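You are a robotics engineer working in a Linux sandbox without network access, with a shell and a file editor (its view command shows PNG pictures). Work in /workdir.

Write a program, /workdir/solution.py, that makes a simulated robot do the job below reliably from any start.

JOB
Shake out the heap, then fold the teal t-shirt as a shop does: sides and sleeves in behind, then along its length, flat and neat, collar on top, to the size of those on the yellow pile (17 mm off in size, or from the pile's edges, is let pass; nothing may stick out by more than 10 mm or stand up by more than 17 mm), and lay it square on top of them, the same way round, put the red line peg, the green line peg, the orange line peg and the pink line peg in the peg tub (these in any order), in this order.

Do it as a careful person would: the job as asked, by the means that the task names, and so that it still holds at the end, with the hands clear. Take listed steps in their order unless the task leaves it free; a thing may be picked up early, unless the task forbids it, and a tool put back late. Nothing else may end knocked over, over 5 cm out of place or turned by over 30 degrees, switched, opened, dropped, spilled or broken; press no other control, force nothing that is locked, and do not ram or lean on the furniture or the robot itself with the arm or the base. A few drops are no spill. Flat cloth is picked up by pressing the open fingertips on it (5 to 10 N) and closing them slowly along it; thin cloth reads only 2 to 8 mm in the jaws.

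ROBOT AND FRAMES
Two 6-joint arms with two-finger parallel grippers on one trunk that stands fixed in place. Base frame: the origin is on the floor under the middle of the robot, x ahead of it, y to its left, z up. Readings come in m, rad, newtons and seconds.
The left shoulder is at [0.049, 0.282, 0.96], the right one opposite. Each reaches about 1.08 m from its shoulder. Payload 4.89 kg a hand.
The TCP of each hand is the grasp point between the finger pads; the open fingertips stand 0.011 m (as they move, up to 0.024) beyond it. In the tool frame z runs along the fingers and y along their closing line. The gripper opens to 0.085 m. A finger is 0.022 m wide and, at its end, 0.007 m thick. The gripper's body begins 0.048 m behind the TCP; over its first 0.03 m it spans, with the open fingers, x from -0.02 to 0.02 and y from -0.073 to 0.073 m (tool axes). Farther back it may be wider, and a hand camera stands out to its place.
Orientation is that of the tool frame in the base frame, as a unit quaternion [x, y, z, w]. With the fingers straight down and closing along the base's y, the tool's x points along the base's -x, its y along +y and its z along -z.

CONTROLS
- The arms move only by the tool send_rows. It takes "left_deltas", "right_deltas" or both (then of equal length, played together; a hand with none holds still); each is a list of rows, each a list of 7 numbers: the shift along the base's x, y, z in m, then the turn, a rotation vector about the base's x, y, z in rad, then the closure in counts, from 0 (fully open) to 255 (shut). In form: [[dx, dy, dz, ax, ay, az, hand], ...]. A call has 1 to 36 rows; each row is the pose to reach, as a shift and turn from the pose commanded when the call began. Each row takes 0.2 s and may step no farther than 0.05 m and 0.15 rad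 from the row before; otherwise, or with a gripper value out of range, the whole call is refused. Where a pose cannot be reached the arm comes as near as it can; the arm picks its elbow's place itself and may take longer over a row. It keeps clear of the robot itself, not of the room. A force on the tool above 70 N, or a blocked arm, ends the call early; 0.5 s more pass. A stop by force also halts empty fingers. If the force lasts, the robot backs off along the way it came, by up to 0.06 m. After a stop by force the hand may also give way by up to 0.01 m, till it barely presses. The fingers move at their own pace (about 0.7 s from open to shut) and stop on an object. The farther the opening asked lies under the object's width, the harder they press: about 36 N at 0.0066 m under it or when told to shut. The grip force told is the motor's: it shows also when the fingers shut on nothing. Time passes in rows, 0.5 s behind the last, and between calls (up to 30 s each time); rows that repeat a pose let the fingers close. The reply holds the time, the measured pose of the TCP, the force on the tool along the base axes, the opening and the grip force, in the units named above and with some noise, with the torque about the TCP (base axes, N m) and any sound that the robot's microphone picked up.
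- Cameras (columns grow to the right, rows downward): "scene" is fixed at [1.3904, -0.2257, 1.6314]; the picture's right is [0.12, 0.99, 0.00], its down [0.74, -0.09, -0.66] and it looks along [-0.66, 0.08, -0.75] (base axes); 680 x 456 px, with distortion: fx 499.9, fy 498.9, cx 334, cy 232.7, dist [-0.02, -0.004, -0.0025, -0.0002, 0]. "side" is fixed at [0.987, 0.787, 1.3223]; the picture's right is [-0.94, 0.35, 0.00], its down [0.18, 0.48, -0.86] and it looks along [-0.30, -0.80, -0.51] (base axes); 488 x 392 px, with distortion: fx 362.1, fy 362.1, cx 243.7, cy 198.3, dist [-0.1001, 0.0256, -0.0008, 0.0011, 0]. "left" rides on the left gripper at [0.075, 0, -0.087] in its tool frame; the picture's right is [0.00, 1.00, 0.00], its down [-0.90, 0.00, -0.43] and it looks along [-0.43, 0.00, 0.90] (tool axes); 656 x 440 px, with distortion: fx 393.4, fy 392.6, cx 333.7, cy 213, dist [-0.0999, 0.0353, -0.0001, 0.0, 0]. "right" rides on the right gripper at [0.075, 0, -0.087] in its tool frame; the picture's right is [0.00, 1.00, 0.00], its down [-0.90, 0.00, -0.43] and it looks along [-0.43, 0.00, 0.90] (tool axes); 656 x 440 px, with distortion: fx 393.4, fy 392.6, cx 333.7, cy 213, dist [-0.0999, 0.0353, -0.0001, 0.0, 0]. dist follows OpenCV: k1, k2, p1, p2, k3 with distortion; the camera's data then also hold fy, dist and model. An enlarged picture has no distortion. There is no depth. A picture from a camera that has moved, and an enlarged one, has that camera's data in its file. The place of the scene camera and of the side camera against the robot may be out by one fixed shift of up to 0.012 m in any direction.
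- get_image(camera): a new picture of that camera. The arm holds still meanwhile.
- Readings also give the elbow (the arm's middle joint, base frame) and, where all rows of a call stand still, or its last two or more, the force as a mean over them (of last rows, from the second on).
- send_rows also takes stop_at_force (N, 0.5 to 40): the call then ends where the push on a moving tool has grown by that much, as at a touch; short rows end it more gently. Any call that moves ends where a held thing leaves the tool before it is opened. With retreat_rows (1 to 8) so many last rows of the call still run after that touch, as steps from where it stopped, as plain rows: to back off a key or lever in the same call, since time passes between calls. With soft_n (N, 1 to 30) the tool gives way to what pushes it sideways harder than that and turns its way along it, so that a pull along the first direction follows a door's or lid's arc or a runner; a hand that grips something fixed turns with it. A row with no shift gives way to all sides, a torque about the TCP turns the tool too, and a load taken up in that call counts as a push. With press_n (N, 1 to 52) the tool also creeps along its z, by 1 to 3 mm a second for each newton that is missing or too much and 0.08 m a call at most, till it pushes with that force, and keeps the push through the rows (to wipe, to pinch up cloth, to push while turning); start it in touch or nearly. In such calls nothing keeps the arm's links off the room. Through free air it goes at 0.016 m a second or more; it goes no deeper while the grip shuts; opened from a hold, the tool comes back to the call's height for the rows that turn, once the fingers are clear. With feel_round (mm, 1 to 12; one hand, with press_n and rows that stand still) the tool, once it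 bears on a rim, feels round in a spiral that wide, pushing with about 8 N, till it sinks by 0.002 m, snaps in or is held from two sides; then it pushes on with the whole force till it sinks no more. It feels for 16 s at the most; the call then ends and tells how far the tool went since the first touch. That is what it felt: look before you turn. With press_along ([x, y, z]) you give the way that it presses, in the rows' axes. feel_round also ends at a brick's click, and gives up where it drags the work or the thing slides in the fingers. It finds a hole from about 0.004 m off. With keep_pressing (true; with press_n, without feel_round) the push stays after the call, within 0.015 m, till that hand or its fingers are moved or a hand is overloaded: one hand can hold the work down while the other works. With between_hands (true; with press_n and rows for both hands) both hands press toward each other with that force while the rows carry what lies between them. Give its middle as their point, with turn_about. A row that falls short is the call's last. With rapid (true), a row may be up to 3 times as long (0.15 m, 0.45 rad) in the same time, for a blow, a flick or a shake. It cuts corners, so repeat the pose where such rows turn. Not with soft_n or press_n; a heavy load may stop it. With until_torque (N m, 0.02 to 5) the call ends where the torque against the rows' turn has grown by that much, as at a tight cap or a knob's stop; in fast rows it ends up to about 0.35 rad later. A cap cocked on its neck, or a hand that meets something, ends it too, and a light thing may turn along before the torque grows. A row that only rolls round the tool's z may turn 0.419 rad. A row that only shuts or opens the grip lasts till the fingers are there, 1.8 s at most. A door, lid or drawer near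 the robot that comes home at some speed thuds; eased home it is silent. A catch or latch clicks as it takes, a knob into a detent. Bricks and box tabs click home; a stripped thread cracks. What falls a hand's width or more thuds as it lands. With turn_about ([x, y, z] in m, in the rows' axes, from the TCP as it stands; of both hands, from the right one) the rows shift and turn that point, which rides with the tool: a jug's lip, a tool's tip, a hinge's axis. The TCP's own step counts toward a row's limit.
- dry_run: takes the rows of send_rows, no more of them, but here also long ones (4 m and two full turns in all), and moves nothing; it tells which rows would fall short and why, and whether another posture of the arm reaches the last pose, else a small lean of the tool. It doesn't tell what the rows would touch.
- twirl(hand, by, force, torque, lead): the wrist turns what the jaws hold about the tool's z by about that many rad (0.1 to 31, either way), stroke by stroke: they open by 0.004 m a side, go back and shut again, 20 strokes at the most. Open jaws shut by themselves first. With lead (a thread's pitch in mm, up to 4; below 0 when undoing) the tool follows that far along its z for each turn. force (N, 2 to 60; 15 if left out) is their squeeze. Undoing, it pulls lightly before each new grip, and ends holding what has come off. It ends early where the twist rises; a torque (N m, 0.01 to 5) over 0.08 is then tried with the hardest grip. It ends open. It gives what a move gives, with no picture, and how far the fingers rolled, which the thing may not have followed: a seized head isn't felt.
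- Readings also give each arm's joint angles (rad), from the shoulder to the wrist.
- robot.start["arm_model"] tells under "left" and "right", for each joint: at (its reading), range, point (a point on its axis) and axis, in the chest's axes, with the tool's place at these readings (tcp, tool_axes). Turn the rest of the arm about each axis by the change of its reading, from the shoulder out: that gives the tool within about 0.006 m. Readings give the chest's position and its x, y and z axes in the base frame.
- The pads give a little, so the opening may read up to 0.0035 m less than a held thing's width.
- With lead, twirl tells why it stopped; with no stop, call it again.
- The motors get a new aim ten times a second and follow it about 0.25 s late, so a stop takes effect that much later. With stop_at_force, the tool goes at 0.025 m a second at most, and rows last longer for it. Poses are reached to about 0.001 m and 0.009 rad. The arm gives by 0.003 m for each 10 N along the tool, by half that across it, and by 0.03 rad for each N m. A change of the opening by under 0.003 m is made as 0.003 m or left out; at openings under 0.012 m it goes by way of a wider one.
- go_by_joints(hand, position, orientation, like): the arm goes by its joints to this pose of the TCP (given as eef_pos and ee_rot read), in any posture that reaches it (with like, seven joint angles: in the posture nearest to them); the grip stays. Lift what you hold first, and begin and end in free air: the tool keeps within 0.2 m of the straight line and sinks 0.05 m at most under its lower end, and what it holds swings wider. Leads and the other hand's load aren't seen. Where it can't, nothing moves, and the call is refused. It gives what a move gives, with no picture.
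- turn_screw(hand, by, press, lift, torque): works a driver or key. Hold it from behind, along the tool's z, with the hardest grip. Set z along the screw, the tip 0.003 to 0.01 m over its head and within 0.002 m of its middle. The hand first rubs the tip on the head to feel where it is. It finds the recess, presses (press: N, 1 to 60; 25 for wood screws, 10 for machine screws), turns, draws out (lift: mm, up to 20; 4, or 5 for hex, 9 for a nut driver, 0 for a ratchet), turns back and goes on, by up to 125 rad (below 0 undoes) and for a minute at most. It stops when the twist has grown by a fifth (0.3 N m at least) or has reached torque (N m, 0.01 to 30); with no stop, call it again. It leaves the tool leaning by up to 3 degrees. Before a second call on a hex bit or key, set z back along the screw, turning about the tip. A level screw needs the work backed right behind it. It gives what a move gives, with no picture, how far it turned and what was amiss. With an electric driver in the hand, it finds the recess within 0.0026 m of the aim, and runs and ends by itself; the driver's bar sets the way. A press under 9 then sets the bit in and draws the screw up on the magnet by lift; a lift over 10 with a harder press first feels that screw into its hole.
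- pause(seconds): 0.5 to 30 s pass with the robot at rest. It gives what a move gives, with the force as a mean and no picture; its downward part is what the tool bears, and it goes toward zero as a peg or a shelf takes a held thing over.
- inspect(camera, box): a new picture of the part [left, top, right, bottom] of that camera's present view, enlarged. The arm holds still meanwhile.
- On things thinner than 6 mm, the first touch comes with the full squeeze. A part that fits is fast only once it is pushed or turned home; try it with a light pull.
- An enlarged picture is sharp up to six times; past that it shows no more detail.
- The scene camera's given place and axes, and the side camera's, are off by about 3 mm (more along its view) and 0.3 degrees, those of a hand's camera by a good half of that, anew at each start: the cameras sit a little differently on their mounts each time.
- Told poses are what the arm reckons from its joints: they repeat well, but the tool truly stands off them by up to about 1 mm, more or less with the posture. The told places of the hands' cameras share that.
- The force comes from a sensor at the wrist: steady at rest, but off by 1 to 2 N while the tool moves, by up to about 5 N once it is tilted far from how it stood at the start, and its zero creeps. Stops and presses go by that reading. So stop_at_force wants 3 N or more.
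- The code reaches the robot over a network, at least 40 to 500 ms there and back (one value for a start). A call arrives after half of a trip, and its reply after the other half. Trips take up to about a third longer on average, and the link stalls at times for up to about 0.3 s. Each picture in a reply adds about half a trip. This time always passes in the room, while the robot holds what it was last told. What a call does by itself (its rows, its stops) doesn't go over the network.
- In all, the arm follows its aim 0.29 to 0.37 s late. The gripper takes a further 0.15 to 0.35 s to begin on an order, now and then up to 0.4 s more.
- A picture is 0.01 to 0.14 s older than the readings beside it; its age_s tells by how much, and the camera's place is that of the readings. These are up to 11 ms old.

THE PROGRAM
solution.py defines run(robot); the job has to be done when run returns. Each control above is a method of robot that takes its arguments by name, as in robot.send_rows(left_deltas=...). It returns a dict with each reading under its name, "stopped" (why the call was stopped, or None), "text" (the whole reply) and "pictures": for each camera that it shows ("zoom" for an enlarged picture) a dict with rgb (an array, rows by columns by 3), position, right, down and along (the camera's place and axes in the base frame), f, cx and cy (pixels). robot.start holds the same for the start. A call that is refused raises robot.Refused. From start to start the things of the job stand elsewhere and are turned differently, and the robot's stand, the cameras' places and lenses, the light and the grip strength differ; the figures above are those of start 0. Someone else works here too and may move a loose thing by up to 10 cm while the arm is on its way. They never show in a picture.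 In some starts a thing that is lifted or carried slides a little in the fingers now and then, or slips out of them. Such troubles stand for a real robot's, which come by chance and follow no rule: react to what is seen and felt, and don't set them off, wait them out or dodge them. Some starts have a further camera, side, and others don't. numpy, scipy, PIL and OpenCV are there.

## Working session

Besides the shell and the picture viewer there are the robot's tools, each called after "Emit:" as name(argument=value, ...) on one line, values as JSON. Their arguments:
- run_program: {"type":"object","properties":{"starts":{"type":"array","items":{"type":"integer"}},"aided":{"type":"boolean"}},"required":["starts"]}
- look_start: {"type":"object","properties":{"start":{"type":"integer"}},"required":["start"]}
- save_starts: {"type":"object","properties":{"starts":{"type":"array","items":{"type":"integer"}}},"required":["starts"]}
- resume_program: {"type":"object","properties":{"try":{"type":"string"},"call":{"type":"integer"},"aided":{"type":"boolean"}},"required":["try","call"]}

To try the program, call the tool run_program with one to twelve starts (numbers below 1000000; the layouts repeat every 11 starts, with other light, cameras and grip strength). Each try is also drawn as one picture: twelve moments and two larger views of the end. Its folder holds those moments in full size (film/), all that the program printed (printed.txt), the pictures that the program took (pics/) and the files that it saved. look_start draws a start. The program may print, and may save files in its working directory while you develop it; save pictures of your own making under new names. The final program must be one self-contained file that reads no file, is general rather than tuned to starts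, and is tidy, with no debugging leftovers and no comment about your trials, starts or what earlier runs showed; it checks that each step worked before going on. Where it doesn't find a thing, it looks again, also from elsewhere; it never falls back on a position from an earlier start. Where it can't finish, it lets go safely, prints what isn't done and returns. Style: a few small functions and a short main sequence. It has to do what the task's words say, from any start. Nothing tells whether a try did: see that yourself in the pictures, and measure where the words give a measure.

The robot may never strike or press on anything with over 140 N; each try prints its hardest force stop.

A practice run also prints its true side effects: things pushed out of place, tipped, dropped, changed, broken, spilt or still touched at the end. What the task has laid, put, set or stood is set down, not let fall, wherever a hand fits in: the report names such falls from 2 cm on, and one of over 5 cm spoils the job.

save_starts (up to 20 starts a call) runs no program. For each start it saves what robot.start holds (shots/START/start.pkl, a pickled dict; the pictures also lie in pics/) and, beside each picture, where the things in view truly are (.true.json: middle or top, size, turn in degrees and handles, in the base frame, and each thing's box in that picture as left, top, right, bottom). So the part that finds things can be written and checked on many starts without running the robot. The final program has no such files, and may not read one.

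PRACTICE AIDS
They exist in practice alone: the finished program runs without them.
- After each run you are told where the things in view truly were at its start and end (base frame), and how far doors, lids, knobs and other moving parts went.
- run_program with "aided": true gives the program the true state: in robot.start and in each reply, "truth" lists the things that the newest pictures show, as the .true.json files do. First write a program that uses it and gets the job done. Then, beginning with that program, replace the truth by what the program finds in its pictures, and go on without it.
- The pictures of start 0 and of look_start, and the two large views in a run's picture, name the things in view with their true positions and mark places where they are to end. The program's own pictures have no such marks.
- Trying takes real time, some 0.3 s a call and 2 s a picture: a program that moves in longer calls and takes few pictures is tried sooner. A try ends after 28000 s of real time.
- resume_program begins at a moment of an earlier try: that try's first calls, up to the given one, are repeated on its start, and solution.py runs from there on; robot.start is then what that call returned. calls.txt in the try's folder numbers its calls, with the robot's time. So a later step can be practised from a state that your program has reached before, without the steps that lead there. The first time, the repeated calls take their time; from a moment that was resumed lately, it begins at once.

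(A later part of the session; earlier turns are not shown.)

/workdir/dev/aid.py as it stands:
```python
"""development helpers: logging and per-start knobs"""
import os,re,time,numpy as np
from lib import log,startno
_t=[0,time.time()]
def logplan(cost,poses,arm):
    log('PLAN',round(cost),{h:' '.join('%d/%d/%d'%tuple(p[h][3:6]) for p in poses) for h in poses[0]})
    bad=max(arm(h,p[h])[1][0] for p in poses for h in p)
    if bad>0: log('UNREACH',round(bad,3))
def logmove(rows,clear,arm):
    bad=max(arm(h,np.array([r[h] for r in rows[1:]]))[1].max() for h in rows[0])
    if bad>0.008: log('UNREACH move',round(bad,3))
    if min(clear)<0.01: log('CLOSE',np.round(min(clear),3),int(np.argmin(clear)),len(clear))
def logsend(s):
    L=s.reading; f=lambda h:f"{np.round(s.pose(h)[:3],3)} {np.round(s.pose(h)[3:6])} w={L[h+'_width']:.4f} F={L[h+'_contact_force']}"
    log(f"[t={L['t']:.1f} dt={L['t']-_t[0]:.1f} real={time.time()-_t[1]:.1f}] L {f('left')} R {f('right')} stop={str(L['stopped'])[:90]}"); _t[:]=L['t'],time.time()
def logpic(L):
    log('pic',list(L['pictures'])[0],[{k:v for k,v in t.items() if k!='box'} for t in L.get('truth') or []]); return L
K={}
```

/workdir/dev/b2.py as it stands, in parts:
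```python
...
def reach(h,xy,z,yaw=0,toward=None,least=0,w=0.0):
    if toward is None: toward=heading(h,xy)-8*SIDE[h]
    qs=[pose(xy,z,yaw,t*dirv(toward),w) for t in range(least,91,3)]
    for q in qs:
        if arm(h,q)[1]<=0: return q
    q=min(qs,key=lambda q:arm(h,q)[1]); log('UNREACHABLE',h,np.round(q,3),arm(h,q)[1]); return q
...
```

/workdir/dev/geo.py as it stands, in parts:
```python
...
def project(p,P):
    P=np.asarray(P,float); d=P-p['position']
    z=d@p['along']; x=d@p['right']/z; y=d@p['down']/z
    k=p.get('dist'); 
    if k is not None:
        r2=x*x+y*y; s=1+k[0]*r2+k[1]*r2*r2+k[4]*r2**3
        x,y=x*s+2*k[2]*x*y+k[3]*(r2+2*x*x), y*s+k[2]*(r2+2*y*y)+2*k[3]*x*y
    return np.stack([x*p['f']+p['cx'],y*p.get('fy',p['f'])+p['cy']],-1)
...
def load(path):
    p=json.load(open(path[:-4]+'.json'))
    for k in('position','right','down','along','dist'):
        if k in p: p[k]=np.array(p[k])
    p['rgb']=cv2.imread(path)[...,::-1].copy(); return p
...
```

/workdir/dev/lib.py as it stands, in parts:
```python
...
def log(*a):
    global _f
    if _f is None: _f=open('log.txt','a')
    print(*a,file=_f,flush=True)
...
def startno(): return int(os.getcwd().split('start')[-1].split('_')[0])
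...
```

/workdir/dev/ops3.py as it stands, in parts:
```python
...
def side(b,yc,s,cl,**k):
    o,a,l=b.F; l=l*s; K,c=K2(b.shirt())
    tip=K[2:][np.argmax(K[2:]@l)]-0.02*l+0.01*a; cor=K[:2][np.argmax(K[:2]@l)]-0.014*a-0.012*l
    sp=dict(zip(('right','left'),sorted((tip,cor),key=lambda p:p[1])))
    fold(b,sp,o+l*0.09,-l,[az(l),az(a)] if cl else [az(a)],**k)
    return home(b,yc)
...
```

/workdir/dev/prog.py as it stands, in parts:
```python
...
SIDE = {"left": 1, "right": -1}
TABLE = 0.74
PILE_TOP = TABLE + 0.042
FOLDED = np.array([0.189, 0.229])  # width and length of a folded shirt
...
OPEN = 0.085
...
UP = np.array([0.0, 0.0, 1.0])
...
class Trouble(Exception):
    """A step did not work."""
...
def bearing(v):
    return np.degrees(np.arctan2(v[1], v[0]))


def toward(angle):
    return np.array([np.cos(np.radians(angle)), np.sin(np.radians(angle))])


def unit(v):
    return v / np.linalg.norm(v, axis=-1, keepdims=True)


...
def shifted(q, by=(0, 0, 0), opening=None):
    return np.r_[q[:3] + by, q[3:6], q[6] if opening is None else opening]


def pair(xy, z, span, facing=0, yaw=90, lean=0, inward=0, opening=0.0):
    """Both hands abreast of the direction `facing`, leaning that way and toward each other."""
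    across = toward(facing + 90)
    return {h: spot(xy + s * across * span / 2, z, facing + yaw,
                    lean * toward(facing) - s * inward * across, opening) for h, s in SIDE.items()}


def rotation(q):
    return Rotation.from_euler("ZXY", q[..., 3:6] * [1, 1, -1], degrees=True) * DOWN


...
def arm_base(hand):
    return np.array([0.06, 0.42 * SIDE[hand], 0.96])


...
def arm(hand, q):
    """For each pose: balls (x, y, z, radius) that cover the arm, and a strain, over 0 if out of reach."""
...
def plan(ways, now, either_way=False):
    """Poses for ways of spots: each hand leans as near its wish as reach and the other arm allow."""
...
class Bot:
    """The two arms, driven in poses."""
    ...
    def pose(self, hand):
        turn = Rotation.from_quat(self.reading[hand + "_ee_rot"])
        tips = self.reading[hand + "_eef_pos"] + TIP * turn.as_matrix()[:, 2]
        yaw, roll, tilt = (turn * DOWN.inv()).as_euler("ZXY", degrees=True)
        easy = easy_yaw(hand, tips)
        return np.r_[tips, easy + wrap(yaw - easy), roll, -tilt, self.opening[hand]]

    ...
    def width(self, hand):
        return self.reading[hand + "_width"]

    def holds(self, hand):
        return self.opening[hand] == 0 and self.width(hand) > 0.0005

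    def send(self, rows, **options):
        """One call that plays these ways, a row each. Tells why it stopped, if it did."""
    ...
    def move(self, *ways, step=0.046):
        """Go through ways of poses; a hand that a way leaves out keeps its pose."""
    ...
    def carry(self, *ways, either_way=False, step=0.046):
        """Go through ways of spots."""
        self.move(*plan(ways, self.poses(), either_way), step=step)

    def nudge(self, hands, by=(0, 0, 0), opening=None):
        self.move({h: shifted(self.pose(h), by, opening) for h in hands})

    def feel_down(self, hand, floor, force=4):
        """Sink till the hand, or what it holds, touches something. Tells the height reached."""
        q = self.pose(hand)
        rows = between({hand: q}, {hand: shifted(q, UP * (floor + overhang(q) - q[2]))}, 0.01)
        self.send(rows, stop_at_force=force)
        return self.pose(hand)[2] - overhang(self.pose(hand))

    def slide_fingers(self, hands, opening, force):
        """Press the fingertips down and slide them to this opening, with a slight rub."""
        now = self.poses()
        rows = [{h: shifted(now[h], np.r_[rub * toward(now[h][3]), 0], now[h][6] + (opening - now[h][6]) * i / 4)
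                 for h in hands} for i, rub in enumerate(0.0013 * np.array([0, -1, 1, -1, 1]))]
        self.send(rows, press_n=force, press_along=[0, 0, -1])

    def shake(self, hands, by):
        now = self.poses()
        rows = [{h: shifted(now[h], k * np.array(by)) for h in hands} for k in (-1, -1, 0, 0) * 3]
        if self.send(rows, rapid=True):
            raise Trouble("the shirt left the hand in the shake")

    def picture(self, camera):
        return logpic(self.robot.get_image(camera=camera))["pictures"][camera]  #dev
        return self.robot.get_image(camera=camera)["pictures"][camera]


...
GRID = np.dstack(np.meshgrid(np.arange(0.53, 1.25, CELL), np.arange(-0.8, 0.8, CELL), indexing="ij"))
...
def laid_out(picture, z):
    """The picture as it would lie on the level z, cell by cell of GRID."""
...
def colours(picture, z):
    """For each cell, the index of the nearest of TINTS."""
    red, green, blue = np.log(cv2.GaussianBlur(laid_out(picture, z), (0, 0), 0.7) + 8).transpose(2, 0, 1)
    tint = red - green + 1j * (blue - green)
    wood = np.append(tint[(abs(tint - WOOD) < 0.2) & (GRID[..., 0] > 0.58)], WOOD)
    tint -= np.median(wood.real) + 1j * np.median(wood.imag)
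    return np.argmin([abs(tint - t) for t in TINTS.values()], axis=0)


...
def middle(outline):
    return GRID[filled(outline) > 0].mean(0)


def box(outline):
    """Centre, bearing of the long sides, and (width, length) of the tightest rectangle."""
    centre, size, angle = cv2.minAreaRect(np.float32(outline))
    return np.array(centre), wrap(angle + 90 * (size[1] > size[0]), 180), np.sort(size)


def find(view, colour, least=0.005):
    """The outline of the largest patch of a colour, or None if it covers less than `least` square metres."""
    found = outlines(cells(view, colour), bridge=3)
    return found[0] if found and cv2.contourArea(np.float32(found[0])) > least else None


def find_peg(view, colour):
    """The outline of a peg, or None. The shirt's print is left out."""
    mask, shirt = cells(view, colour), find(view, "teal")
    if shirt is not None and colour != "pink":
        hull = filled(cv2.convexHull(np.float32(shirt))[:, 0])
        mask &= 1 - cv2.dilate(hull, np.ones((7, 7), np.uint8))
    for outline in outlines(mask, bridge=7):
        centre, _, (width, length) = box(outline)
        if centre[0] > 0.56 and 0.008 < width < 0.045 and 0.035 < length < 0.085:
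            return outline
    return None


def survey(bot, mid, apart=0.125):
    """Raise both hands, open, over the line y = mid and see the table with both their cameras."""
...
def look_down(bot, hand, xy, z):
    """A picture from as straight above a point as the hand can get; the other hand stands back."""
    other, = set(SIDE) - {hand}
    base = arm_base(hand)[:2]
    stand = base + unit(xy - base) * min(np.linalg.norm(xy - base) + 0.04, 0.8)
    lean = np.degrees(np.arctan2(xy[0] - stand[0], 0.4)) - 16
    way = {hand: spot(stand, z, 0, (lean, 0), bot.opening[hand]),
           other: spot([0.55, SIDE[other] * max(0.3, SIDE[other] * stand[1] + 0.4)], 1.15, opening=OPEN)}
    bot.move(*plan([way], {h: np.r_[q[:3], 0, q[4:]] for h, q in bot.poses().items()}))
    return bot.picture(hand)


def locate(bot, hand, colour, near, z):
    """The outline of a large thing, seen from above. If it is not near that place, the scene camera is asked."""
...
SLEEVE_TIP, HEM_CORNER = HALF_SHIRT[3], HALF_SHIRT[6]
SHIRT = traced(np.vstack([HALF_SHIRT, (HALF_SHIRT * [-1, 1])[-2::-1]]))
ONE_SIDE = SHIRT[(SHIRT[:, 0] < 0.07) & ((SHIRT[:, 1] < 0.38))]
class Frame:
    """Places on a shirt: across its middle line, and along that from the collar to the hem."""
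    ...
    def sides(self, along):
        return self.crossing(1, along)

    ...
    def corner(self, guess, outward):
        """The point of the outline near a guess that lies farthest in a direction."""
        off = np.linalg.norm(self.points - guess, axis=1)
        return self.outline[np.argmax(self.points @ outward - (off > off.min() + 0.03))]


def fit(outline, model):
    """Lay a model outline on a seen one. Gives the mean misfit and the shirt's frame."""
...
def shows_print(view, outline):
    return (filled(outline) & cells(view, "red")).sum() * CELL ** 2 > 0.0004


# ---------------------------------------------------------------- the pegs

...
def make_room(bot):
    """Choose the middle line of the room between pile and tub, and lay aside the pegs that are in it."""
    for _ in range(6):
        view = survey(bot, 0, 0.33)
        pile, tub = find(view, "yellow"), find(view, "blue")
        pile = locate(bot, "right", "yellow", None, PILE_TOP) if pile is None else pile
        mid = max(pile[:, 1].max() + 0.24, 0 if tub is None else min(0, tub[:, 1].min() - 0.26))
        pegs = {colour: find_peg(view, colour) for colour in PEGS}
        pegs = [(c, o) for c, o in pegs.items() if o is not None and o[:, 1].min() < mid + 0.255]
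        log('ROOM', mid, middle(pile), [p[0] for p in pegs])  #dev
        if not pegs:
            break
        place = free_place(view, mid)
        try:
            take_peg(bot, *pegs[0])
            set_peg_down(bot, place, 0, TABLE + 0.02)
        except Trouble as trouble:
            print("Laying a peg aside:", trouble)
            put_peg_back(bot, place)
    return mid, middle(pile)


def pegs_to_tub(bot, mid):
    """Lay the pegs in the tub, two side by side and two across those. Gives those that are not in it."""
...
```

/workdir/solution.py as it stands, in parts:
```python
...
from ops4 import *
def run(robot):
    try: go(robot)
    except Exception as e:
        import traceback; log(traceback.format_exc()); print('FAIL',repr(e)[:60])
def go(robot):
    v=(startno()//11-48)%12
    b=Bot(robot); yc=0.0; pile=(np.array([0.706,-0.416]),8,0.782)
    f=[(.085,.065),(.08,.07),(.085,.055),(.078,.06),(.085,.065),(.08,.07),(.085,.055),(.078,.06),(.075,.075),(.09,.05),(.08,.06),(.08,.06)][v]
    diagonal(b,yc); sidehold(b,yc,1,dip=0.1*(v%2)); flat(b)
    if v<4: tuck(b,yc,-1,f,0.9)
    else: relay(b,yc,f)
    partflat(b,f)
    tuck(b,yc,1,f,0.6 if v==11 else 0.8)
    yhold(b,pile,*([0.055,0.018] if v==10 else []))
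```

View /workdir/v/a.png

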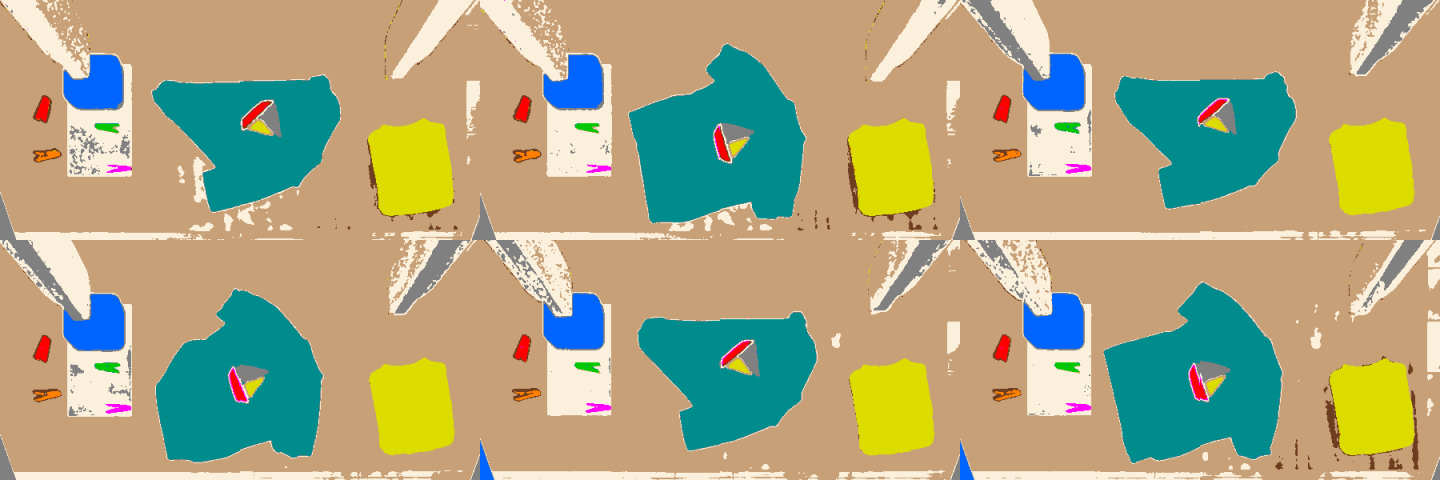

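```bash
cd /workdir; python3 - <<'E'
s=open('dev/prog.py').read()
s=s.replace('''    if shirt is not None and colour != "pink":''','''    if shirt is not None:''')
s=s.replace('''    tint -= np.median(wood.real) + 1j * np.median(wood.imag)
''','''    tint = np.where(red + green + blue > 7.5, tint - np.median(wood.real) - 1j * np.median(wood.imag), 0)
''')
i=s.index('# ---------------------------------------------------------------- the pegs')
s=s[:i]+'''# ---------------------------------------------------------------- handling the shirt

def pinch(bot, ways, least=0.002):
    """Pinch the cloth at the first of these ways, again where it reads thinner than `least`.

    Gives the poses for the other ways.
    """
    at = ways[0]
    over = {h: shifted(s, [0, 0.06 * SIDE[h] * (len(at) > 1), 0.085]) for h, s in at.items()}
    poses = plan([over, {h: shifted(s, 0.04 * UP) for h, s in at.items()}, *ways], bot.poses(), True)
    bot.move(*poses[:2], {h: shifted(q, 0.01 * UP) for h, q in poses[2].items()}, poses[2])
    squeeze(bot, list(at), least)
    return poses[3:]


def squeeze(bot, hands, least):
    opening = bot.opening[hands[0]]
    for again in range(3):
        if again:
            bot.slide_fingers(hands, opening + 0.008 * again, 5)
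        bot.slide_fingers(hands, 0, 9.5 if again else K.get('force', 7))
        log('PINCH', again, least, [bot.width(h) for h in hands])  #dev
        hands = [h for h in hands if bot.width(h) < least]
        if not hands:
            return
    if not all(bot.holds(h) for h in hands):
        raise Trouble("the fingers caught no cloth")


def release(bot, away=(0, 0), opening=0.026):
    """Open both hands a little and draw them off the cloth."""
    ease = np.r_[0.004 * np.array(away), 0.004]
    bot.move(*[{h: shifted(q, k * ease, k * opening) for h, q in bot.poses().items()} for k in (0.5, 1)])
    back = {}
    for h, q in bot.poses().items():
        along_fingers = shifted(q, ease + 0.008 * UP - 0.03 * rotation(q).as_matrix()[:, 2])
        back[h] = along_fingers if arm(h, along_fingers)[1][0] < 0.004 else shifted(q, 0.04 * UP)
    bot.move(back)


def let_go(bot, mid):
    """After trouble: set down what the hands still hold, in the working room, and open them."""
    now = bot.poses()
    bot.carry({h: spot(q, max(q[2], 0.9), q[3], opening=q[6]) for h, q in now.items()})
    if any(bot.holds(h) for h in SIDE):
        bot.carry(*[{h: spot([x, mid + 0.13 * SIDE[h]], z, q[3], opening=q[6]) for h, q in now.items()}
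                    for x, z in ((0.8, 1.1), (0.72, TABLE + 0.05))])
        release(bot)


def see_shirt(bot, mid):
    """The shirt's outline, and whether its print shows."""
    view = survey(bot, mid)
    outline = find(view, "teal")
    if outline is None or np.linalg.norm(middle(outline) - [0.8, mid]) > 0.2:
        return locate(bot, "right", "teal", None if outline is None else middle(outline), TABLE + 0.004), False
    return outline, shows_print(view, outline)


def loose_tip(outline):
    """The tip of the cloth that sticks out farthest among those in the right hand's reach."""
    out = np.linalg.norm(outline - middle(outline), axis=1)
    peaks = out >= np.max([np.roll(out, k) for k in range(-15, 16)], axis=0)
    beyond = np.maximum(0, np.linalg.norm(outline - arm_base("right")[:2], axis=1) - 0.96)
    return outline[np.argmax(out + peaks - 100 * beyond)]


def pinch_tip(bot, hand, outline, tip):
    """Pinch a tip of the cloth, which may lie on other folds or on the pile."""
    inward = unit(middle(outline[np.linalg.norm(outline - tip, axis=1) < 0.05]) - tip)
    xy = tip + 0.014 * inward
    wishes = [spot(xy, TABLE + 0.002, bearing(inward) + turn, opening=0.044) for turn in (90, 45, 135, 0)]
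    wish = min(wishes, key=lambda s: arm(hand, plan([{hand: s}], bot.poses(), True)[0][hand])[1][0] > 0)
    poses = plan([{hand: shifted(wish, z * UP)} for z in (0.13, 0.035, 0)], bot.poses(), True)
    bot.move(*poses[:2]) if K.get('onpile') is None else None  #dev
    bot.feel_down(hand, TABLE + 0.001)
    squeeze(bot, [hand], 0.002)


def shake_out(bot, mid, outline, tip):
    """Shake the shirt by one tip, take its lowest corner as well, and lay it out drawn taut between the two."""
    bot.carry({"left": spot([0.55, max(0.4, tip[1] + 0.4)], 1.15, bot.pose("left")[3], opening=OPEN)})
    pinch_tip(bot, "right", outline, tip)
    high = K.get('high', 1.2)
    bot.carry(*[{"right": spot(xy, z)} for xy, z in (
        (tip - [0.05, 0], 0.97), ((0.76, (tip[1] + mid + 0.1) / 2), high), ((0.76, mid + 0.1), high))])
    if K.get('shake'):  #dev
        bot.shake(["right"], 0.05 * UP)
    bot.carry(*[{"right": spot([0.76, mid + y], z)} for y, z in ((0.1, 1.18), (0.05, 1.08), (-0.25, 0.84))])
    bot.carry({"left": spot([0.68, mid + 0.15], 1.08, opening=OPEN)})
    rope = find(colours(bot.picture("left"), TABLE + 0.006), "teal")
    if rope is None:
        raise Trouble("the shirt is not under the right hand")
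    lowest = rope[np.argmax(rope[:, 1])]
    xy = lowest + 0.013 * unit(middle(rope[np.linalg.norm(rope - lowest, axis=1) < 0.05]) - lowest)
    log('ROPE', lowest, xy)  #dev
    pinch(bot, [{"left": spot(xy, TABLE + 0.002, bearing(xy - bot.pose("right")[:2]) - 90, opening=0.044)}])
    span = np.linalg.norm(bot.pose("left")[:3] - bot.pose("right")[:3])
    bot.carry(pair([0.73, mid], 0.98, 0.85 * span, yaw=0), pair([0.68, mid], 1.1, span, yaw=0))
    while span < 0.52 and bot.reading["right_contact_force"][1] - bot.reading["left_contact_force"][1] < 3.5:
        span += 0.02
        bot.carry(pair([0.68, mid], 1.1, span, yaw=0))
    bot.carry(*[pair([x, mid], z, span, yaw=0)
                for x, z in ((0.56, 1.06), (0.58, 0.93), (0.7, 0.83), (0.87, 0.78), (0.89, 0.75))])
    release(bot)


def lay_by_side(bot, mid, shirt, turn_over):
    """Hang the shirt by the sleeve and hem of one side and draw it flat onto the table, collar to the right."""
    sleeve = shirt.corner(SLEEVE_TIP * [-1, 1], [-1, -0.3])
    hem = shirt.corner(HEM_CORNER * [-1, 1], [-0.7, 0.7])
    facing = bearing(hem - sleeve) - 90
    inward, down_side = toward(facing), toward(facing + 90)
    sleeve, hem = sleeve + 0.018 * inward + 0.008 * down_side, hem + 0.016 * inward - 0.018 * down_side
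    centre, span, y = (sleeve + hem) / 2, np.linalg.norm(hem - sleeve), mid - 0.01
    ways = [pair(centre, TABLE + 0.002, span, facing, opening=0.04),
            pair(centre + 0.02 * inward, TABLE + 0.1, span, facing)]
    span += K.get('side', 0.006)
    ways.append(pair(centre + 0.05 * inward, 1.0, span, 0.6 * facing))
    if turn_over:
        path = [(0.68, 1.22, 0), (0.56, 1.24, 0), (0.56, 1.18, 0), (0.62, 1.1, 0), (0.85, 0.87, 0),
                (0.96, 0.785, 0), (0.99, 0.755, 0)]
    else:
        path = [(0.85, 1.22, 0), (1.02, 1.22, 30), (1.03, 1.17, 30), (0.98, 1.1, 30), (0.75, 0.87, 30),
                (0.625, 0.785, 40), (0.595, 0.752, 40)]
    poses = pinch(bot, ways + [pair([x, y], z, span, lean=lean) for x, z, lean in path])
    bot.move(*poses[:3])
    if K.get('shake2'):  #dev
        bot.shake(SIDE, K['shake2'])
    bot.move(*poses[3:])
    release(bot, (1 if turn_over else -1, 0))


def spread(bot, mid):
    """Get the shirt to lie open, face up, collar to the right. Gives its frame."""
    for _ in range(8):
        outline, face_up = see_shirt(bot, mid)
        (whole, shirt), (one, side) = fit(outline, SHIRT), fit(outline, ONE_SIDE)
        other, mirrored = fit(outline, ONE_SIDE * [-1, 1])
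        log('FIT', np.round([whole, one, other], 4), face_up, shirt.origin, bearing(shirt.along), bearing(side.along))  #dev
        if whole < 0.0075 and face_up and 70 < bearing(shirt.along) < 130:
            return shirt
        if one < 0.006 and 15 < bearing(side.along) < 130:
            lay_by_side(bot, mid, side, turn_over=not face_up)
            continue
        tip = loose_tip(outline)
        for misfit, frame, s in ((one, side, -1), (other, mirrored, 1)):
            sleeve = frame.corner(SLEEVE_TIP * [s, 1], [s, -0.3])
            if misfit < 0.006 and np.linalg.norm(sleeve - arm_base("right")[:2]) < 0.9:
                tip = sleeve
        log('TIP', tip)  #dev
        shake_out(bot, mid, outline, tip)
    raise Trouble("the shirt does not lie open")


def fold_line(shirt, side):
    """Where the line of a side fold meets the shoulder and the hem: (middle, length, facing)."""
    at_shoulder, at_hem = side * np.array(K['f'])
    shoulder = shirt.at(at_shoulder, shirt.ends(at_shoulder)[0] + 0.02)
    hem = shirt.at(at_hem, shirt.ends(at_hem)[1] - 0.018)
    return (shoulder + hem) / 2, np.linalg.norm(hem - shoulder), bearing(hem - shoulder) - 90


def fold_near_side(bot, mid, shirt):
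    """Lift the shirt by the near fold line, so that side and sleeve hang behind, and lay it down on them."""
    centre, span, facing = fold_line(shirt, -1)
    ways = [pair(centre, TABLE + 0.002, span, facing, opening=K['w'])]
    span += K['taut']
    ways += [pair(centre + on * toward(facing), TABLE + z, span, facing) for on, z in ((0.04, 0.1), (0.2, 0.3))]
    ways += [pair([0.66, mid - 0.02] + on * toward(15), TABLE + z, span, 15, lean=lean) for on, z, lean in (
        (0.33, 0.36, 25), (0.345, 0.33, 25), (0.33, 0.26, 25), (0.27, 0.2, 25), (0.13, 0.105, 30),
        (0.035, 0.04, 40), (0, 0.006, 40))]
    bot.move(*pinch(bot, ways, 0.0033))
    release(bot, -toward(15), 0.024)


def fold_far_side(bot, mid):
    """Lift the far fold line till side and sleeve hang free, and lay it down on them."""
    outline, face_up = see_shirt(bot, mid)
    near = K['f'][0] + 0.008 + (K['f'][1] - K['f'][0]) * (SHIRT[:, 1] - 0.05) / 0.35
    misfit, shirt = fit(outline, np.c_[np.maximum(SHIRT[:, 0], -near), SHIRT[:, 1]])
    log('FIT2', misfit, shirt.origin, bearing(shirt.along))  #dev
    if misfit > 0.009 or not face_up or not 70 < bearing(shirt.along) < 130:
        raise Trouble("the first side is not folded in")
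    centre, span, facing = fold_line(shirt, 1)
    ways = [pair(centre, TABLE + 0.002, span, facing, opening=K['w'])]
    ways += [pair(centre - back * toward(facing), TABLE + z, span + K['taut'], facing, lean=-lean)
             for back, z, lean in K['tuck']]
    bot.move(*pinch(bot, ways, 0.0033), step=0.04)
    release(bot, toward(facing), 0.024)


def see_strip(bot, mid):
    """The frame of the shirt once both sides are folded in."""
    outline, face_up = see_shirt(bot, mid)
    centre, axis, (width, length) = box(outline)
    along = toward(axis % 180)
    strip = Frame(outline, centre, along)
    collar = strip.points[:, 1].min()
    strip = Frame(outline, strip.at(strip.sides(collar + 0.12).mean(), collar), along)
    log('STRIP', [round(np.ptp(strip.sides(u)) * 1e3) for u in (0.05, 0.12, 0.22, 0.32, 0.38)], width, length)  #dev
    if not (face_up and 0.39 < length < 0.46 and 0.13 < width < 0.24):
        raise Trouble("the sides are not folded in neatly")
    return strip


def see_pile(bot, near):
    """The pile's middle, and the bearing of its collar: the half with the more seams."""
    outline = locate(bot, "right", "yellow", near, PILE_TOP - 0.006)
    centre, axis, _ = box(outline)
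    shade = np.log(laid_out(bot.picture("right"), PILE_TOP).sum(2) + 20)
    seams = (cv2.GaussianBlur(shade, (0, 0), 1) - cv2.GaussianBlur(shade, (0, 0), 3)) ** 2
    ends = [seams[np.linalg.norm(GRID - centre - s * 0.055 * toward(axis), axis=2) < 0.04].mean() for s in (1, -1)]
    log('PILE', centre, axis, _, np.round(np.sqrt(ends), 4))  #dev
    return centre, axis if ends[1] < 2 * ends[0] else axis + 180


def fold_onto_pile(bot, strip, pile, collar):
    """Lift the strip by its middle, so that the hem half hangs behind, and lay it on the pile, collar first."""
    near, far = strip.sides(FOLDED[1])
    centre, span = strip.at((near + far) / 2, FOLDED[1]), far - near - 2 * K['inset']
    facing, to_collar, inward = bearing(-strip.along), -strip.along, K['inward']
    ways = [pair(centre, TABLE + 0.004, span, facing, inward=inward, opening=K['wy'])]
    span += K['tauty']
    ways += [pair(centre + on * to_collar, TABLE + z, span, facing, inward=inward)
             for on, z in ((0.02, 0.05), (0.09, 0.135), (0.15, 0.255))]
    lifted, high = centre + 0.15 * to_collar, PILE_TOP + 0.25
    turned, start = np.array([0.72, max(lifted[1], -0.1)]), pile + 0.115 * toward(collar)
    ways += [pair(lifted + (turned - lifted) * k, high, span, facing + (collar - facing) * k, inward=inward)
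             for k in (0.25, 0.5, 0.75, 1)]
    inward += K['more']
    ways += [pair(turned + (start - turned) * k, high, span, collar, inward=inward) for k in (0.5, 1)]
    lay = [pair(pile + on * toward(collar), PILE_TOP + z, span, collar, lean=lean, inward=inward) for on, z, lean in (
        (0.115, 0.215, 20), (0.1, 0.195, 25), (0, 0.125, 35), (-0.075, 0.05, 45), (-0.1, 0.015, 45))]
    poses = pinch(bot, ways + lay, 0.005)
    bot.move(*poses[:-len(lay)])
    bot.picture("scene")  #dev
    bot.move(*poses[-len(lay):], step=0.03)
    release(bot, -toward(collar))
    bot.nudge(SIDE, (-0.02, 0, 0.05))


def misses(bot, pile, collar):
    """By how much the folded shirt misses the limits of size and place; 0 or less if it keeps them."""
    now = bot.poses()
    bot.carry({h: spot(pile + [-0.1, 0.1 + 0.2 * SIDE[h]], 0.95, q[3], opening=OPEN) for h, q in now.items()})
    view = colours(look_down(bot, "right", pile, PILE_TOP + 0.28), PILE_TOP + 0.015)
    outline = find(view, "teal")
    if outline is None or not shows_print(view, outline):
        return np.inf
    points = Frame(outline, pile, toward(collar)).points
    out = np.r_[points.max(0), -points.min(0)] - np.tile(FOLDED, 2) / 2
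    log('END', np.round(np.ptp(points, axis=0) * 1e3), 'right far left near', np.round(out * 1e3))  #dev
    return max(out.max() - 0.01, -out.min() - 0.017, abs(np.ptp(points, axis=0) - FOLDED).max() - 0.017)


def fold_shirt(bot, mid, pile):
    """Fold the shirt onto the pile, anew if a step fails. Tells whether it lies there as it should."""
    for _ in range(K['tries']):
        try:
            fold_near_side(bot, mid, spread(bot, mid))
            fold_far_side(bot, mid)
            see_strip(bot, mid) if 0 else None  #dev
            survey(bot, mid)
            pile, collar = see_pile(bot, pile)
            fold_onto_pile(bot, see_strip(bot, mid), pile, collar)
            miss = misses(bot, pile, collar)
            endviews(bot, pile, collar, globals())  #dev
            if miss <= 0 or K['tries'] < 3:
                return True
        except Trouble as trouble:
            print("Folding:", trouble)
            let_go(bot, mid)
    return False


'''+s[i:]+'''

def run(robot):
    return guarded(main, robot)  #dev
def main(robot):  #dev
    bot = Bot(robot)
    mid, pile = make_room(bot)
    if K.get('pegsonly'):  #dev
        pegsonly(bot, mid, pile, globals())  #dev
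    else:  #dev
        fold_shirt(bot, mid, pile)
    if K.get('pegs'):  #dev
        print('left out:', pegs_to_tub(bot, mid))
'''
open('dev/prog.py','w').write(s)
E
cat >> dev/aid.py <<'E'
def guarded(main,robot):
    import traceback,importlib,knobs
    K.clear(); K.update(knobs.get(startno())); log('KNOBS',K)
    try: main(robot)
    except Exception as e: log(traceback.format_exc()); print('FAIL',repr(e)[:80])
def pegsonly(bot,mid,pile,g):
    o,_=g['see_shirt'](bot,mid); log('TIP',g['loose_tip'](o)); pile,collar=g['see_pile'](bot,pile)
    if K.get('push'):
        spot=g['spot']; u=g['toward'](collar); v=g['toward'](collar+90)
        a=pile-v*0.125
        bot.carry({'right':spot(a,0.9,collar)},{'right':spot(a,0.748,collar)}); bot.picture('scene')
        rows=g['between']({'right':bot.pose('right')},{'right':g['shifted'](bot.pose('right'),np.r_[v*0.055,0])},0.01); bot.send(rows,stop_at_force=12)
        bot.nudge(['right'],np.r_[-v*0.01,0.1]); g['see_pile'](bot,pile)
def endviews(bot,G,ga,g):
    spot=g['spot']; q=bot.pose('right')
    def views():
        for s in(1,-1): bot.move({'right':g['shifted'](q,(0,0.05*s,-0.03))}); bot.picture('right')
    views()
    if K.get('pat'):
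        u=g['toward'](ga); v=g['toward'](ga+90)
        for a in(-0.085,-0.04,0.005,0.05):
            bot.carry({'right':spot(G+u*a,0.87,ga,opening=0.07)},{'right':spot(G+u*a,0.825,ga,opening=0.07)}); bot.feel_down('right',0.79,8); bot.nudge(['right'],(0,0,0.05))
        bot.move({'right':q}); log('PATTED'); views()
    bot.move({'right':spot(G-[0.15,0.2],1.1,opening=0.085)},{'left':spot(G+g['toward'](ga+90)*0.27,0.86,ga-90,(0,60),0.085)}); bot.picture('left')
    bot.carry({'left':spot(G+g['toward'](ga+90)*0.35,1.0,ga-90,opening=0.085)})
E
cat > dev/knobs.py <<'E'
ARC=lambda k:[(u*k,z*k,l) for u,z,l in((0.02,0.04,0),(0.085,0.11,0),(0.16,0.162,0),(0.15,0.145,10),(0.1,0.128,20),(0.05,0.098,30),(0.018,0.05,40))]+[(0.004,0.006,40)]
LINE=lambda u,z:[(0.02,0.04,0),(0.085,0.11,0),(u,z,0),(0.16,0.148,10),(0.13,0.118,20),(0.08,0.075,30),(0.03,0.034,40),(0.0,0.006,40)]
BASE=dict(f=(0.075,0.08),w=0.046,taut=0.006,tuck=LINE(0.165,0.175),inset=0.025,wy=0.056,tauty=0.01,inward=22,more=0,tries=1)
def get(n): return dict(BASE,pegsonly=1,pegs=1,push=n%11==0)
E
cat > dev/sim.py <<'E'
"""kinematic stand-in that draws flat pictures of a layout; catches slips in the code and reach problems"""
import sys,json,glob,os,time; sys.path[:0]=['/workdir/dev']
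import numpy as np, cv2
from scipy.spatial.transform import Rotation as Rot
from geo import project
import prog,aid,lib,knobs
from prog import toward,SHIRT
RGB={'red':(200,50,45),'green':(50,130,60),'orange':(220,110,40),'pink':(220,120,160)}
def rect(c,a,l,w): u,v=toward(a),toward(a+90); return np.array([c+u*l/2*i+v*w/2*j for i,j in((1,1),(1,-1),(-1,-1),(-1,1))])
class Sim:
    class Refused(Exception): pass
    def __init__(s,n,script=None):
        th=json.load(open(f'/workdir/shots/{n%11}/pics/000_scene.true.json'))['things']; g=lambda k:[t for t in th if k in t['name']]
        s.S={'t':0.0,'stopped':None,'left_eef_pos':[0.5,0.25,1.05],'right_eef_pos':[0.52,-0.2,1.03]}
        for h in('left','right'): s.S.update({h+'_ee_rot':[0,1,0,0],h+'_width':0.085,h+'_contact_force':[0,0,0]})
        s.start=dict(s.S); s.pegs={t['name'].split()[0]:[np.array(t['centre'][:2]),t['yaw']+90] for t in g('line peg')}; s.held=None
        y=g('yellow'); s.pile=(np.array(y[0]['centre'][:2]),y[0]['yaw']+90) if y else (np.array([0.71,-0.52]),0)
        t=g('tub')[0]; s.tub=np.array(t.get('top',t.get('centre'))[:2])
        K=np.array(g('teal')[0]['own_corners'])[:,:2]; c=np.array(g('teal')[0]['centre'][:2]); s.shirt=cv2.convexHull(np.float32([*K[2:],*rect(c,0,0.12,0.12)]))[:,0]; s.print=None; s.z=0.742
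        s.script=script or ['diag','flat','half','strip','packet']; s.closed=set()
    def lay(s,what):
        mid=(s.S['left_eef_pos'][1]+s.S['right_eef_pos'][1])/2; P=SHIRT.copy(); f=aid.K['f'][0]+0.006; s.z=0.745
        o,a={'diag':((0.71,mid-0.16),44),'flat':((0.83,mid-0.19),108),'down':((0.75,mid-0.19),75),'half':((0.785,mid-0.19),105),'strip':((0.785,mid-0.19),105),'packet':(s.pile[0]+0.114*toward(s.pile[1]),s.pile[1]+180),'heap':((0.75,mid),0)}[what]
        if what in('half','strip'): P[:,0]=np.clip(P[:,0],-f,1 if what=='half' else f)
        if what=='packet': P=np.clip(P,[-0.094,0],[0.094,0.228]); s.z=0.797
        if what=='heap': P=P*0.4
        a=toward(a); M=np.array([[a[1],-a[0]],a]); s.shirt=o+P@M; s.print=None if what in('down','heap') else o+rect(np.array([0,0.2]),0,0.09,0.025)@M
        if what=='diag': s.shirt[:,0]=np.minimum(s.shirt[:,0],0.92); s.shirt[:,1]=np.maximum(s.shirt[:,1],mid-0.24)
    def send_rows(s,**k):
        lim=3 if k.get('rapid') else 1; s.S['stopped']=None
        for h in('left','right'):
            r=k.get(h+'_deltas')
            if r is None: continue
            r=np.array(r); assert 1<=len(r)<=36; p=np.vstack([np.zeros(6),r[:,:6]]); R=Rot.from_rotvec(p[:,3:])
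            assert np.linalg.norm(np.diff(p[:,:3],axis=0),axis=1).max()<=0.05*lim,'step'
            assert (R[1:]*R[:-1].inv()).magnitude().max()<=0.15*lim,'turn'
            assert r[:,6].min()>=0 and r[:,6].max()<=255
            P=s.S[h+'_eef_pos']+r[-1,:3]; s.S[h+'_eef_pos']=list(P); s.S[h+'_ee_rot']=list((R[-1]*Rot.from_quat(s.S[h+'_ee_rot'])).as_quat()); s.S[h+'_width']=max(0.006,0.085*(1-r[-1,6]/255)); n=len(r)
            if r[-1,6]==255 and h not in s.closed:
                s.closed.add(h); near=[c for c,v in s.pegs.items() if np.linalg.norm(v[0]-P[:2])<0.012]
                if near and h=='left' and 'press_n' not in k: s.held=near[0]
                elif h=='right': s.cloth=True
            if s.held and h=='left': s.pegs[s.held][0]=P[:2].copy(); s.S['left_width']=0.017
            if r[-1,6]<255 and h in s.closed:
                s.closed.discard(h)
                if h=='left': s.held=None
                if h=='right' and 'press_n' not in k and s.script: s.lay(s.script.pop(0))
        if s.closed=={'right'} and abs(s.S['right_eef_pos'][2]-0.865)<0.02 and not any(v for v in k if v.startswith('left')) and s.S['right_eef_pos'][0]<0.8:
            y=s.S['right_eef_pos'][1]; s.shirt=np.array([(0.76,y),(0.85,y+0.2),(0.82,y+0.35),(0.7,y+0.3),(0.68,y+0.1)]); s.print=None; s.z=0.745
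        d=s.S['left_eef_pos'][1]-s.S['right_eef_pos'][1]; s.S['right_contact_force']=[0,5*(d>0.415),0]
        s.S['t']+=0.2*n+0.7; return dict(s.S)
    def get_image(s,camera):
        if camera=='scene': p=dict(position=np.array([1.39,-0.22,1.63]),right=np.array([0.12,0.99,0]),down=np.array([0.74,-0.09,-0.66]),along=np.array([-0.66,0.08,-0.75]),f=500,cx=334,cy=232)
        else:
            M=Rot.from_quat(s.S[camera+'_ee_rot']).as_matrix(); p=dict(position=s.S[camera+'_eef_pos']+M@[0.075,0,-0.087],right=M[:,1],down=M@[-0.903,0,-0.43],along=M@[-0.43,0,0.903],f=393,cx=333,cy=213)
        im=np.full((440,656,3),(200,156,106),np.uint8)
        def poly(P,z,c):
            P=np.c_[P,np.full(len(P),z)]
            if ((P-p['position'])@p['along']).min()>0.03: cv2.fillPoly(im,[np.int32(project(p,P).round())],c)
        poly(rect(s.tub,90,0.13,0.11),0.775,(100,120,140)); poly(rect(*s.pile,0.229,0.189),0.778,(200,156,75)); poly(rect(s.pile[0]+0.05*toward(s.pile[1]),s.pile[1],0.004,0.08),0.782,(150,117,54))
        poly(s.shirt,s.z,(70,112,96))
        if s.print is not None: poly(s.print,s.z,RGB['red'])
        for c,(xy,a) in s.pegs.items():
            if c!=s.held: poly(rect(xy,a,0.06,0.02),0.754,RGB[c])
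        s.S['t']+=0.3; return {**s.S,'pictures':{camera:{**p,'rgb':im}}}
if __name__=='__main__':
    for n in map(int,sys.argv[1:]):
        aid.startno=lambda:n; lib.log('=====',n); t=time.time(); sc=os.environ.get('SCRIPT'); f=Sim(n,sc and sc.split(',')); prog.run(f); lib.log('=====T',round(f.S['t']),round(time.time()-t),f.script)
E
cd /tmp/t; rm -f log.txt; python3 /workdir/dev/sim.py 0 1 2 3 4 5 6 7 8 9 10; grep -vE '^(\[t=|PLAN|pic|KNOBS|PEG|TUB)' log.txt | cut -c1-150
```

```text
left out: []
left out: []
left out: []
left out: []
left out: []
left out: []
left out: []
left out: []
left out: []
left out: []
left out: []
===== 0
ROOM -0.08199999999999918 [ 0.71981767 -0.5316686 ] []
TIP [ 0.872 -0.472]
PILE [ 0.71799994 -0.51899993] 0.0 [0.19       0.21199998] [0.0344 0.021 ]
PILE [ 0.71599996 -0.51999998] 0.0 [0.18800002 0.21600002] [0.0359 0.0288]
=====T 109 1 ['flat', 'half', 'strip', 'packet']
===== 1
ROOM 0.15600000000000058 [ 0.75731833 -0.19139265] ['green', 'pink']
ROOM 0.15600000000000058 [ 0.75731833 -0.19139265] ['pink']
ROOM 0.15600000000000058 [ 0.75731833 -0.19139265] []
TIP [ 0.954 -0.382]
PILE [ 0.75239229 -0.19845304] 3.012788772583008 [0.19099879 0.2187499 ] [0.0331 0.0365]
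=====T 141 1 ['diag', 'flat', 'half', 'strip', 'packet']
===== 2
ROOM 0.07800000000000051 [ 0.7297745  -0.28454597] ['green', 'pink']
ROOM 0.07800000000000051 [ 0.7297745  -0.28454597] ['pink']
ROOM 0.07800000000000051 [ 0.7297745  -0.28454597] []
TIP [ 0.95  -0.446]
PILE [ 0.71926337 -0.2867707 ] -12.094757080078125 [0.19067147 0.23243766] [0.0356 0.1282]
=====T 143 1 ['diag', 'flat', 'half', 'strip', 'packet']
===== 3
ROOM 0.08800000000000052 [ 0.73635809 -0.27644441] ['green', 'pink']
ROOM 0.08800000000000052 [ 0.73635809 -0.27644441] ['pink']
ROOM 0.08800000000000052 [ 0.73635809 -0.27644441] []
TIP [ 0.9   -0.432]
PILE [ 0.72594404 -0.27893353] -13.069328308105469 [0.19047078 0.2316612 ] [0.0333 0.1168]
=====T 143 2 ['diag', 'flat', 'half', 'strip', 'packet']
===== 4
ROOM 0.14400000000000057 [ 0.70845324 -0.20295398] ['green', 'pink']
ROOM 0.14400000000000057 [ 0.70845324 -0.20295398] ['pink']
ROOM 0.14400000000000057 [ 0.70845324 -0.20295398] []
TIP [ 0.922 -0.352]
PILE [ 0.70444953 -0.20993093] 4.159634590148926 [0.19149427 0.22286592] [0.0331 0.0246]
=====T 143 1 ['diag', 'flat', 'half', 'strip', 'packet']
===== 5
ROOM 0.1820000000000006 [ 0.70775953 -0.17027524] ['green', 'pink']
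ROOM 0.1820000000000006 [ 0.70775953 -0.17027524] ['pink']
ROOM 0.1820000000000006 [ 0.70775953 -0.17027524] []
TIP [ 0.912 -0.338]
PILE [ 0.70151788 -0.17942894] -5.946868896484375 [0.19051088 0.22735323] [0.0329 0.0414]
=====T 145 1 ['diag', 'flat', 'half', 'strip', 'packet']
===== 6
ROOM 0 [ 0.71552016 -0.42123431] []
TIP [ 0.912 -0.442]
PILE [ 0.70891619 -0.41573262] 7.943486213684082 [0.19080265 0.22530562] [0.0351 0.0775]
=====T 104 1 ['diag', 'flat', 'half', 'strip', 'packet']
===== 7
ROOM 0 [ 0.73028467 -0.38344517] ['green']
ROOM 0 [ 0.73028467 -0.38344517] []
TIP [ 0.944 -0.47 ]
PILE [ 0.7248953  -0.37959421] 5.946856498718262 [0.19125685 0.22233865] [0.035  0.0546]
=====T 120 1 ['diag', 'flat', 'half', 'strip', 'packet']
===== 8
ROOM 0.002000000000000446 [ 0.71150826 -0.34603696] ['green', 'pink']
ROOM 0.002000000000000446 [ 0.71150826 -0.34603696] ['pink']
ROOM 0.002000000000000446 [ 0.71150826 -0.34603696] []
TIP [ 0.914 -0.524]
PILE [ 0.70754313 -0.34460405] 4.085625648498535 [0.19094209 0.22072342] [0.0331 0.0433]
=====T 138 1 ['diag', 'flat', 'half', 'strip', 'packet']
===== 9
ROOM 0.07800000000000051 [ 0.72669035 -0.30140482] ['red', 'green', 'pink']
ROOM 0.07800000000000051 [ 0.72669035 -0.30140482] ['green', 'pink']
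ROOM 0.07800000000000051 [ 0.72669035 -0.30140482] ['pink']
ROOM 0.07800000000000051 [ 0.72669035 -0.30140482] []
TIP [ 0.884 -0.406]
PILE [ 0.71735567 -0.30322769] 24.9047908782959 [0.19099016 0.23115766] [0.0345 0.0418]
=====T 159 1 ['diag', 'flat', 'half', 'strip', 'packet']
===== 10
ROOM -0.07399999999999962 [ 0.69949623 -0.41614803] ['green', 'pink']
ROOM -0.07399999999999962 [ 0.69949623 -0.41614803] ['pink']
ROOM -0.07399999999999962 [ 0.69949623 -0.41614803] []
TIP [ 0.9   -0.526]
PILE [ 0.69974083 -0.41067079] 0.9093957543373108 [0.19172186 0.21448097] [0.033  0.0108]
=====T 137 1 ['diag', 'flat', 'half', 'strip', 'packet']
```

```bash
cd /workdir; python3 - <<'E'
s=open('dev/prog.py').read()
def rep(a,b):
    global s
    assert s.count(a)==1,(s.count(a),a); s=s.replace(a,b)
rep(s[s.index('    other, = set(SIDE) - {hand}'):s.index('    return bot.picture(hand)\n\n\ndef locate')],'''    other, = set(SIDE) - {hand}
    poses = np.array([[xy[0] - 0.06 - 0.0048 * tilt, xy[1], z, 0, 0, tilt, bot.opening[hand]]
                      for tilt in range(-22, 45, 11)])
    bot.move({hand: poses[np.argmin(np.maximum(0, arm(hand, poses)[1]))],
              other: spot([0.55, SIDE[other] * max(0.3, SIDE[other] * xy[1] + 0.4)], 1.15, opening=OPEN)})
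''')
rep('''        mid = max(pile[:, 1].max() + 0.24, 0 if tub is None else min(0, tub[:, 1].min() - 0.26))
''','''        least = pile[:, 1].max() + 0.235
        most = least if tub is None else tub[:, 1].min() - 0.255
        mid = np.clip(0, least, most) if least < most else (least + most) / 2
''')
rep("o[:, 1].min() < mid + 0.255]","(o @ [-0.2, 1]).min() < mid + 0.1]")
rep('''    bot.carry(*[pair([x, mid], z, span, yaw=0)
                for x, z in ((0.56, 1.06), (0.58, 0.93), (0.7, 0.83), (0.87, 0.78), (0.89, 0.75))])''','''    bot.carry(*[pair([0.87, mid - 0.005] - back * toward(18), z, span, 18, yaw=0)
                for back, z in ((0.32, 1.06), (0.3, 0.93), (0.19, 0.83), (0.02, 0.78), (0, 0.75))])''')
rep("    bot.move(*poses[:2]) if K.get('onpile') is None else None  #dev\n","    bot.move(*poses[:2])\n")
rep("            see_strip(bot, mid) if 0 else None  #dev\n            survey(bot, mid)\n","            survey(bot, mid)\n")
open('dev/prog.py','w').write(s)
E
sed -i "s/'diag':((0.71,mid-0.16),44)/'diag':((0.755,mid-0.195),62)/; s/s.shirt\[:,0\]=np.minimum(s.shirt\[:,0\],0.92);/s.shirt-=np.outer(np.maximum(0,(s.shirt-[0.88,mid])@toward(18)),toward(18));/" dev/sim.py
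cat >> dev/knobs.py <<'E'
import os
if os.environ.get('FULL'):
    def get(n): return dict(BASE,pegs=0,shake=1,shake2=(0.04,0,0),pat=1)
E
cd /tmp/t; rm -f log.txt; FULL=1 python3 /workdir/dev/sim.py 0 1 2 3 4 5 6 7 8 9 10; grep -vE '^(\[t=|PLAN|pic|KNOBS|PEG|TUB|PINCH|ROPE|TIP|FIT|PAT|STRIP)' log.txt | cut -c1-150
```

```text
===== 0
ROOM -0.07699999999999918 [ 0.71981767 -0.5316686 ] []
UNREACH 0.025
UNREACH move 0.025
PILE [ 0.71000004 -0.52100003] 0.0 [0.19       0.22799999] [0.0365 0.    ]
UNREACH 0.073
UNREACH move 0.073
UNREACH move 0.072
END [188. 226.] right far left near [-2. -3.  1. -0.]
=====T 175 3 []
===== 1
ROOM 0.1420000000000008 [ 0.75731833 -0.19139265] ['green', 'pink']
ROOM 0.1420000000000008 [ 0.75731833 -0.19139265] ['pink']
ROOM 0.1420000000000008 [ 0.75731833 -0.19139265] []
UNREACH 0.028
UNREACH move 0.028
PILE [ 0.74642116 -0.19925405] 2.9207279682159424 [0.19099647 0.23110755] [0.0359 0.    ]
END [189. 228.] right far left near [-1. -1.  0.  0.]
=====T 209 3 []
===== 2
ROOM 0.06600000000000072 [ 0.7297745  -0.28454597] ['green', 'pink']
ROOM 0.06600000000000072 [ 0.7297745  -0.28454597] ['pink']
ROOM 0.06600000000000072 [ 0.7297745  -0.28454597] []
UNREACH 0.027
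UNREACH move 0.027
PILE [ 0.7199983  -0.28680813] -12.011482238769531 [0.19120929 0.23099953] [0.0325 0.    ]
END [188. 227.] right far left near [ 0. -1. -1. -0.]
=====T 209 3 []
===== 3
ROOM 0.07000000000000073 [ 0.73635809 -0.27644441] ['green', 'pink']
ROOM 0.07000000000000073 [ 0.73635809 -0.27644441] ['pink']
ROOM 0.07000000000000073 [ 0.73635809 -0.27644441] []
UNREACH 0.026
UNREACH move 0.026
PILE [ 0.72631454 -0.27930337] -12.994606018066406 [0.19068086 0.2314554 ] [0.0332 0.    ]
END [188. 228.] right far left near [-1. -1. -0.  0.]
=====T 208 3 []
===== 4
ROOM 0.13900000000000057 [ 0.70845324 -0.20295398] ['green', 'pink']
ROOM 0.13900000000000057 [ 0.70845324 -0.20295398] ['pink']
ROOM 0.13900000000000057 [ 0.70845324 -0.20295398] []
UNREACH 0.028
UNREACH move 0.028
PILE [ 0.70022249 -0.20975901] 4.028259754180908 [0.19180666 0.23145498] [0.0354 0.    ]
END [188. 228.] right far left near [-0. -1. -0. -0.]
=====T 210 3 []
===== 5
ROOM 0.1770000000000006 [ 0.70775953 -0.17027524] ['green', 'pink']
ROOM 0.1770000000000006 [ 0.70775953 -0.17027524] ['pink']
ROOM 0.1770000000000006 [ 0.70775953 -0.17027524] []
UNREACH 0.034
UNREACH move 0.034
UNREACH 0.009
UNREACH move 0.009
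PILE [ 0.69913673 -0.17916787] -5.856025695800781 [0.19104907 0.23135045] [0.0344 0.    ]
END [189. 228.] right far left near [-0. -2. -0.  0.]
=====T 211 3 []
===== 6
ROOM 0.0 [ 0.71552016 -0.42123431] []
UNREACH 0.024
UNREACH move 0.024
PILE [ 0.70542002 -0.41594005] 8.130102157592773 [0.19091885 0.23079969] [0.0335 0.    ]
END [189. 228.] right far left near [-0.  0. -0. -1.]
=====T 170 3 []
===== 7
ROOM 0.0 [ 0.73028467 -0.38344517] ['green']
ROOM 0.0 [ 0.73028467 -0.38344517] []
UNREACH 0.024
UNREACH move 0.024
PILE [ 0.71981645 -0.37975618] 6.009005069732666 [0.1912591  0.23062056] [0.0342 0.    ]
END [189. 227.] right far left near [ 0. -2. -0. -0.]
=====T 188 3 []
===== 8
ROOM -0.013999999999999346 [ 0.71150826 -0.34603696] ['green']
ROOM -0.013999999999999346 [ 0.71150826 -0.34603696] []
UNREACH 0.027
UNREACH move 0.027
PILE [ 0.70201528 -0.3452132 ] 4.0856194496154785 [0.19108459 0.23098294] [0.0335 0.    ]
END [189. 228.] right far left near [-1. -1.  0. -0.]
=====T 189 3 []
===== 9
ROOM 0.06100000000000072 [ 0.72669035 -0.30140482] ['green', 'pink']
ROOM 0.06100000000000072 [ 0.72669035 -0.30140482] ['pink']
ROOM 0.06100000000000072 [ 0.72669035 -0.30140482] []
UNREACH 0.026
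UNREACH move 0.026
PILE [ 0.7174598  -0.30306187] 24.96277618408203 [0.1914764  0.23127218] [0.0339 0.    ]
END [188. 227.] right far left near [-1. -1. -0. -0.]
=====T 207 3 []
===== 10
ROOM -0.07699999999999918 [ 0.69949623 -0.41614803] ['green']
ROOM -0.07699999999999918 [ 0.69949623 -0.41614803] []
UNREACH 0.025
UNREACH move 0.025
PILE [ 0.69043887 -0.41098249] 1.0708264112472534 [0.19024715 0.23111853] [0.0337 0.    ]
END [189. 227.] right far left near [ 0. -2. -0. -1.]
=====T 191 3 []
```

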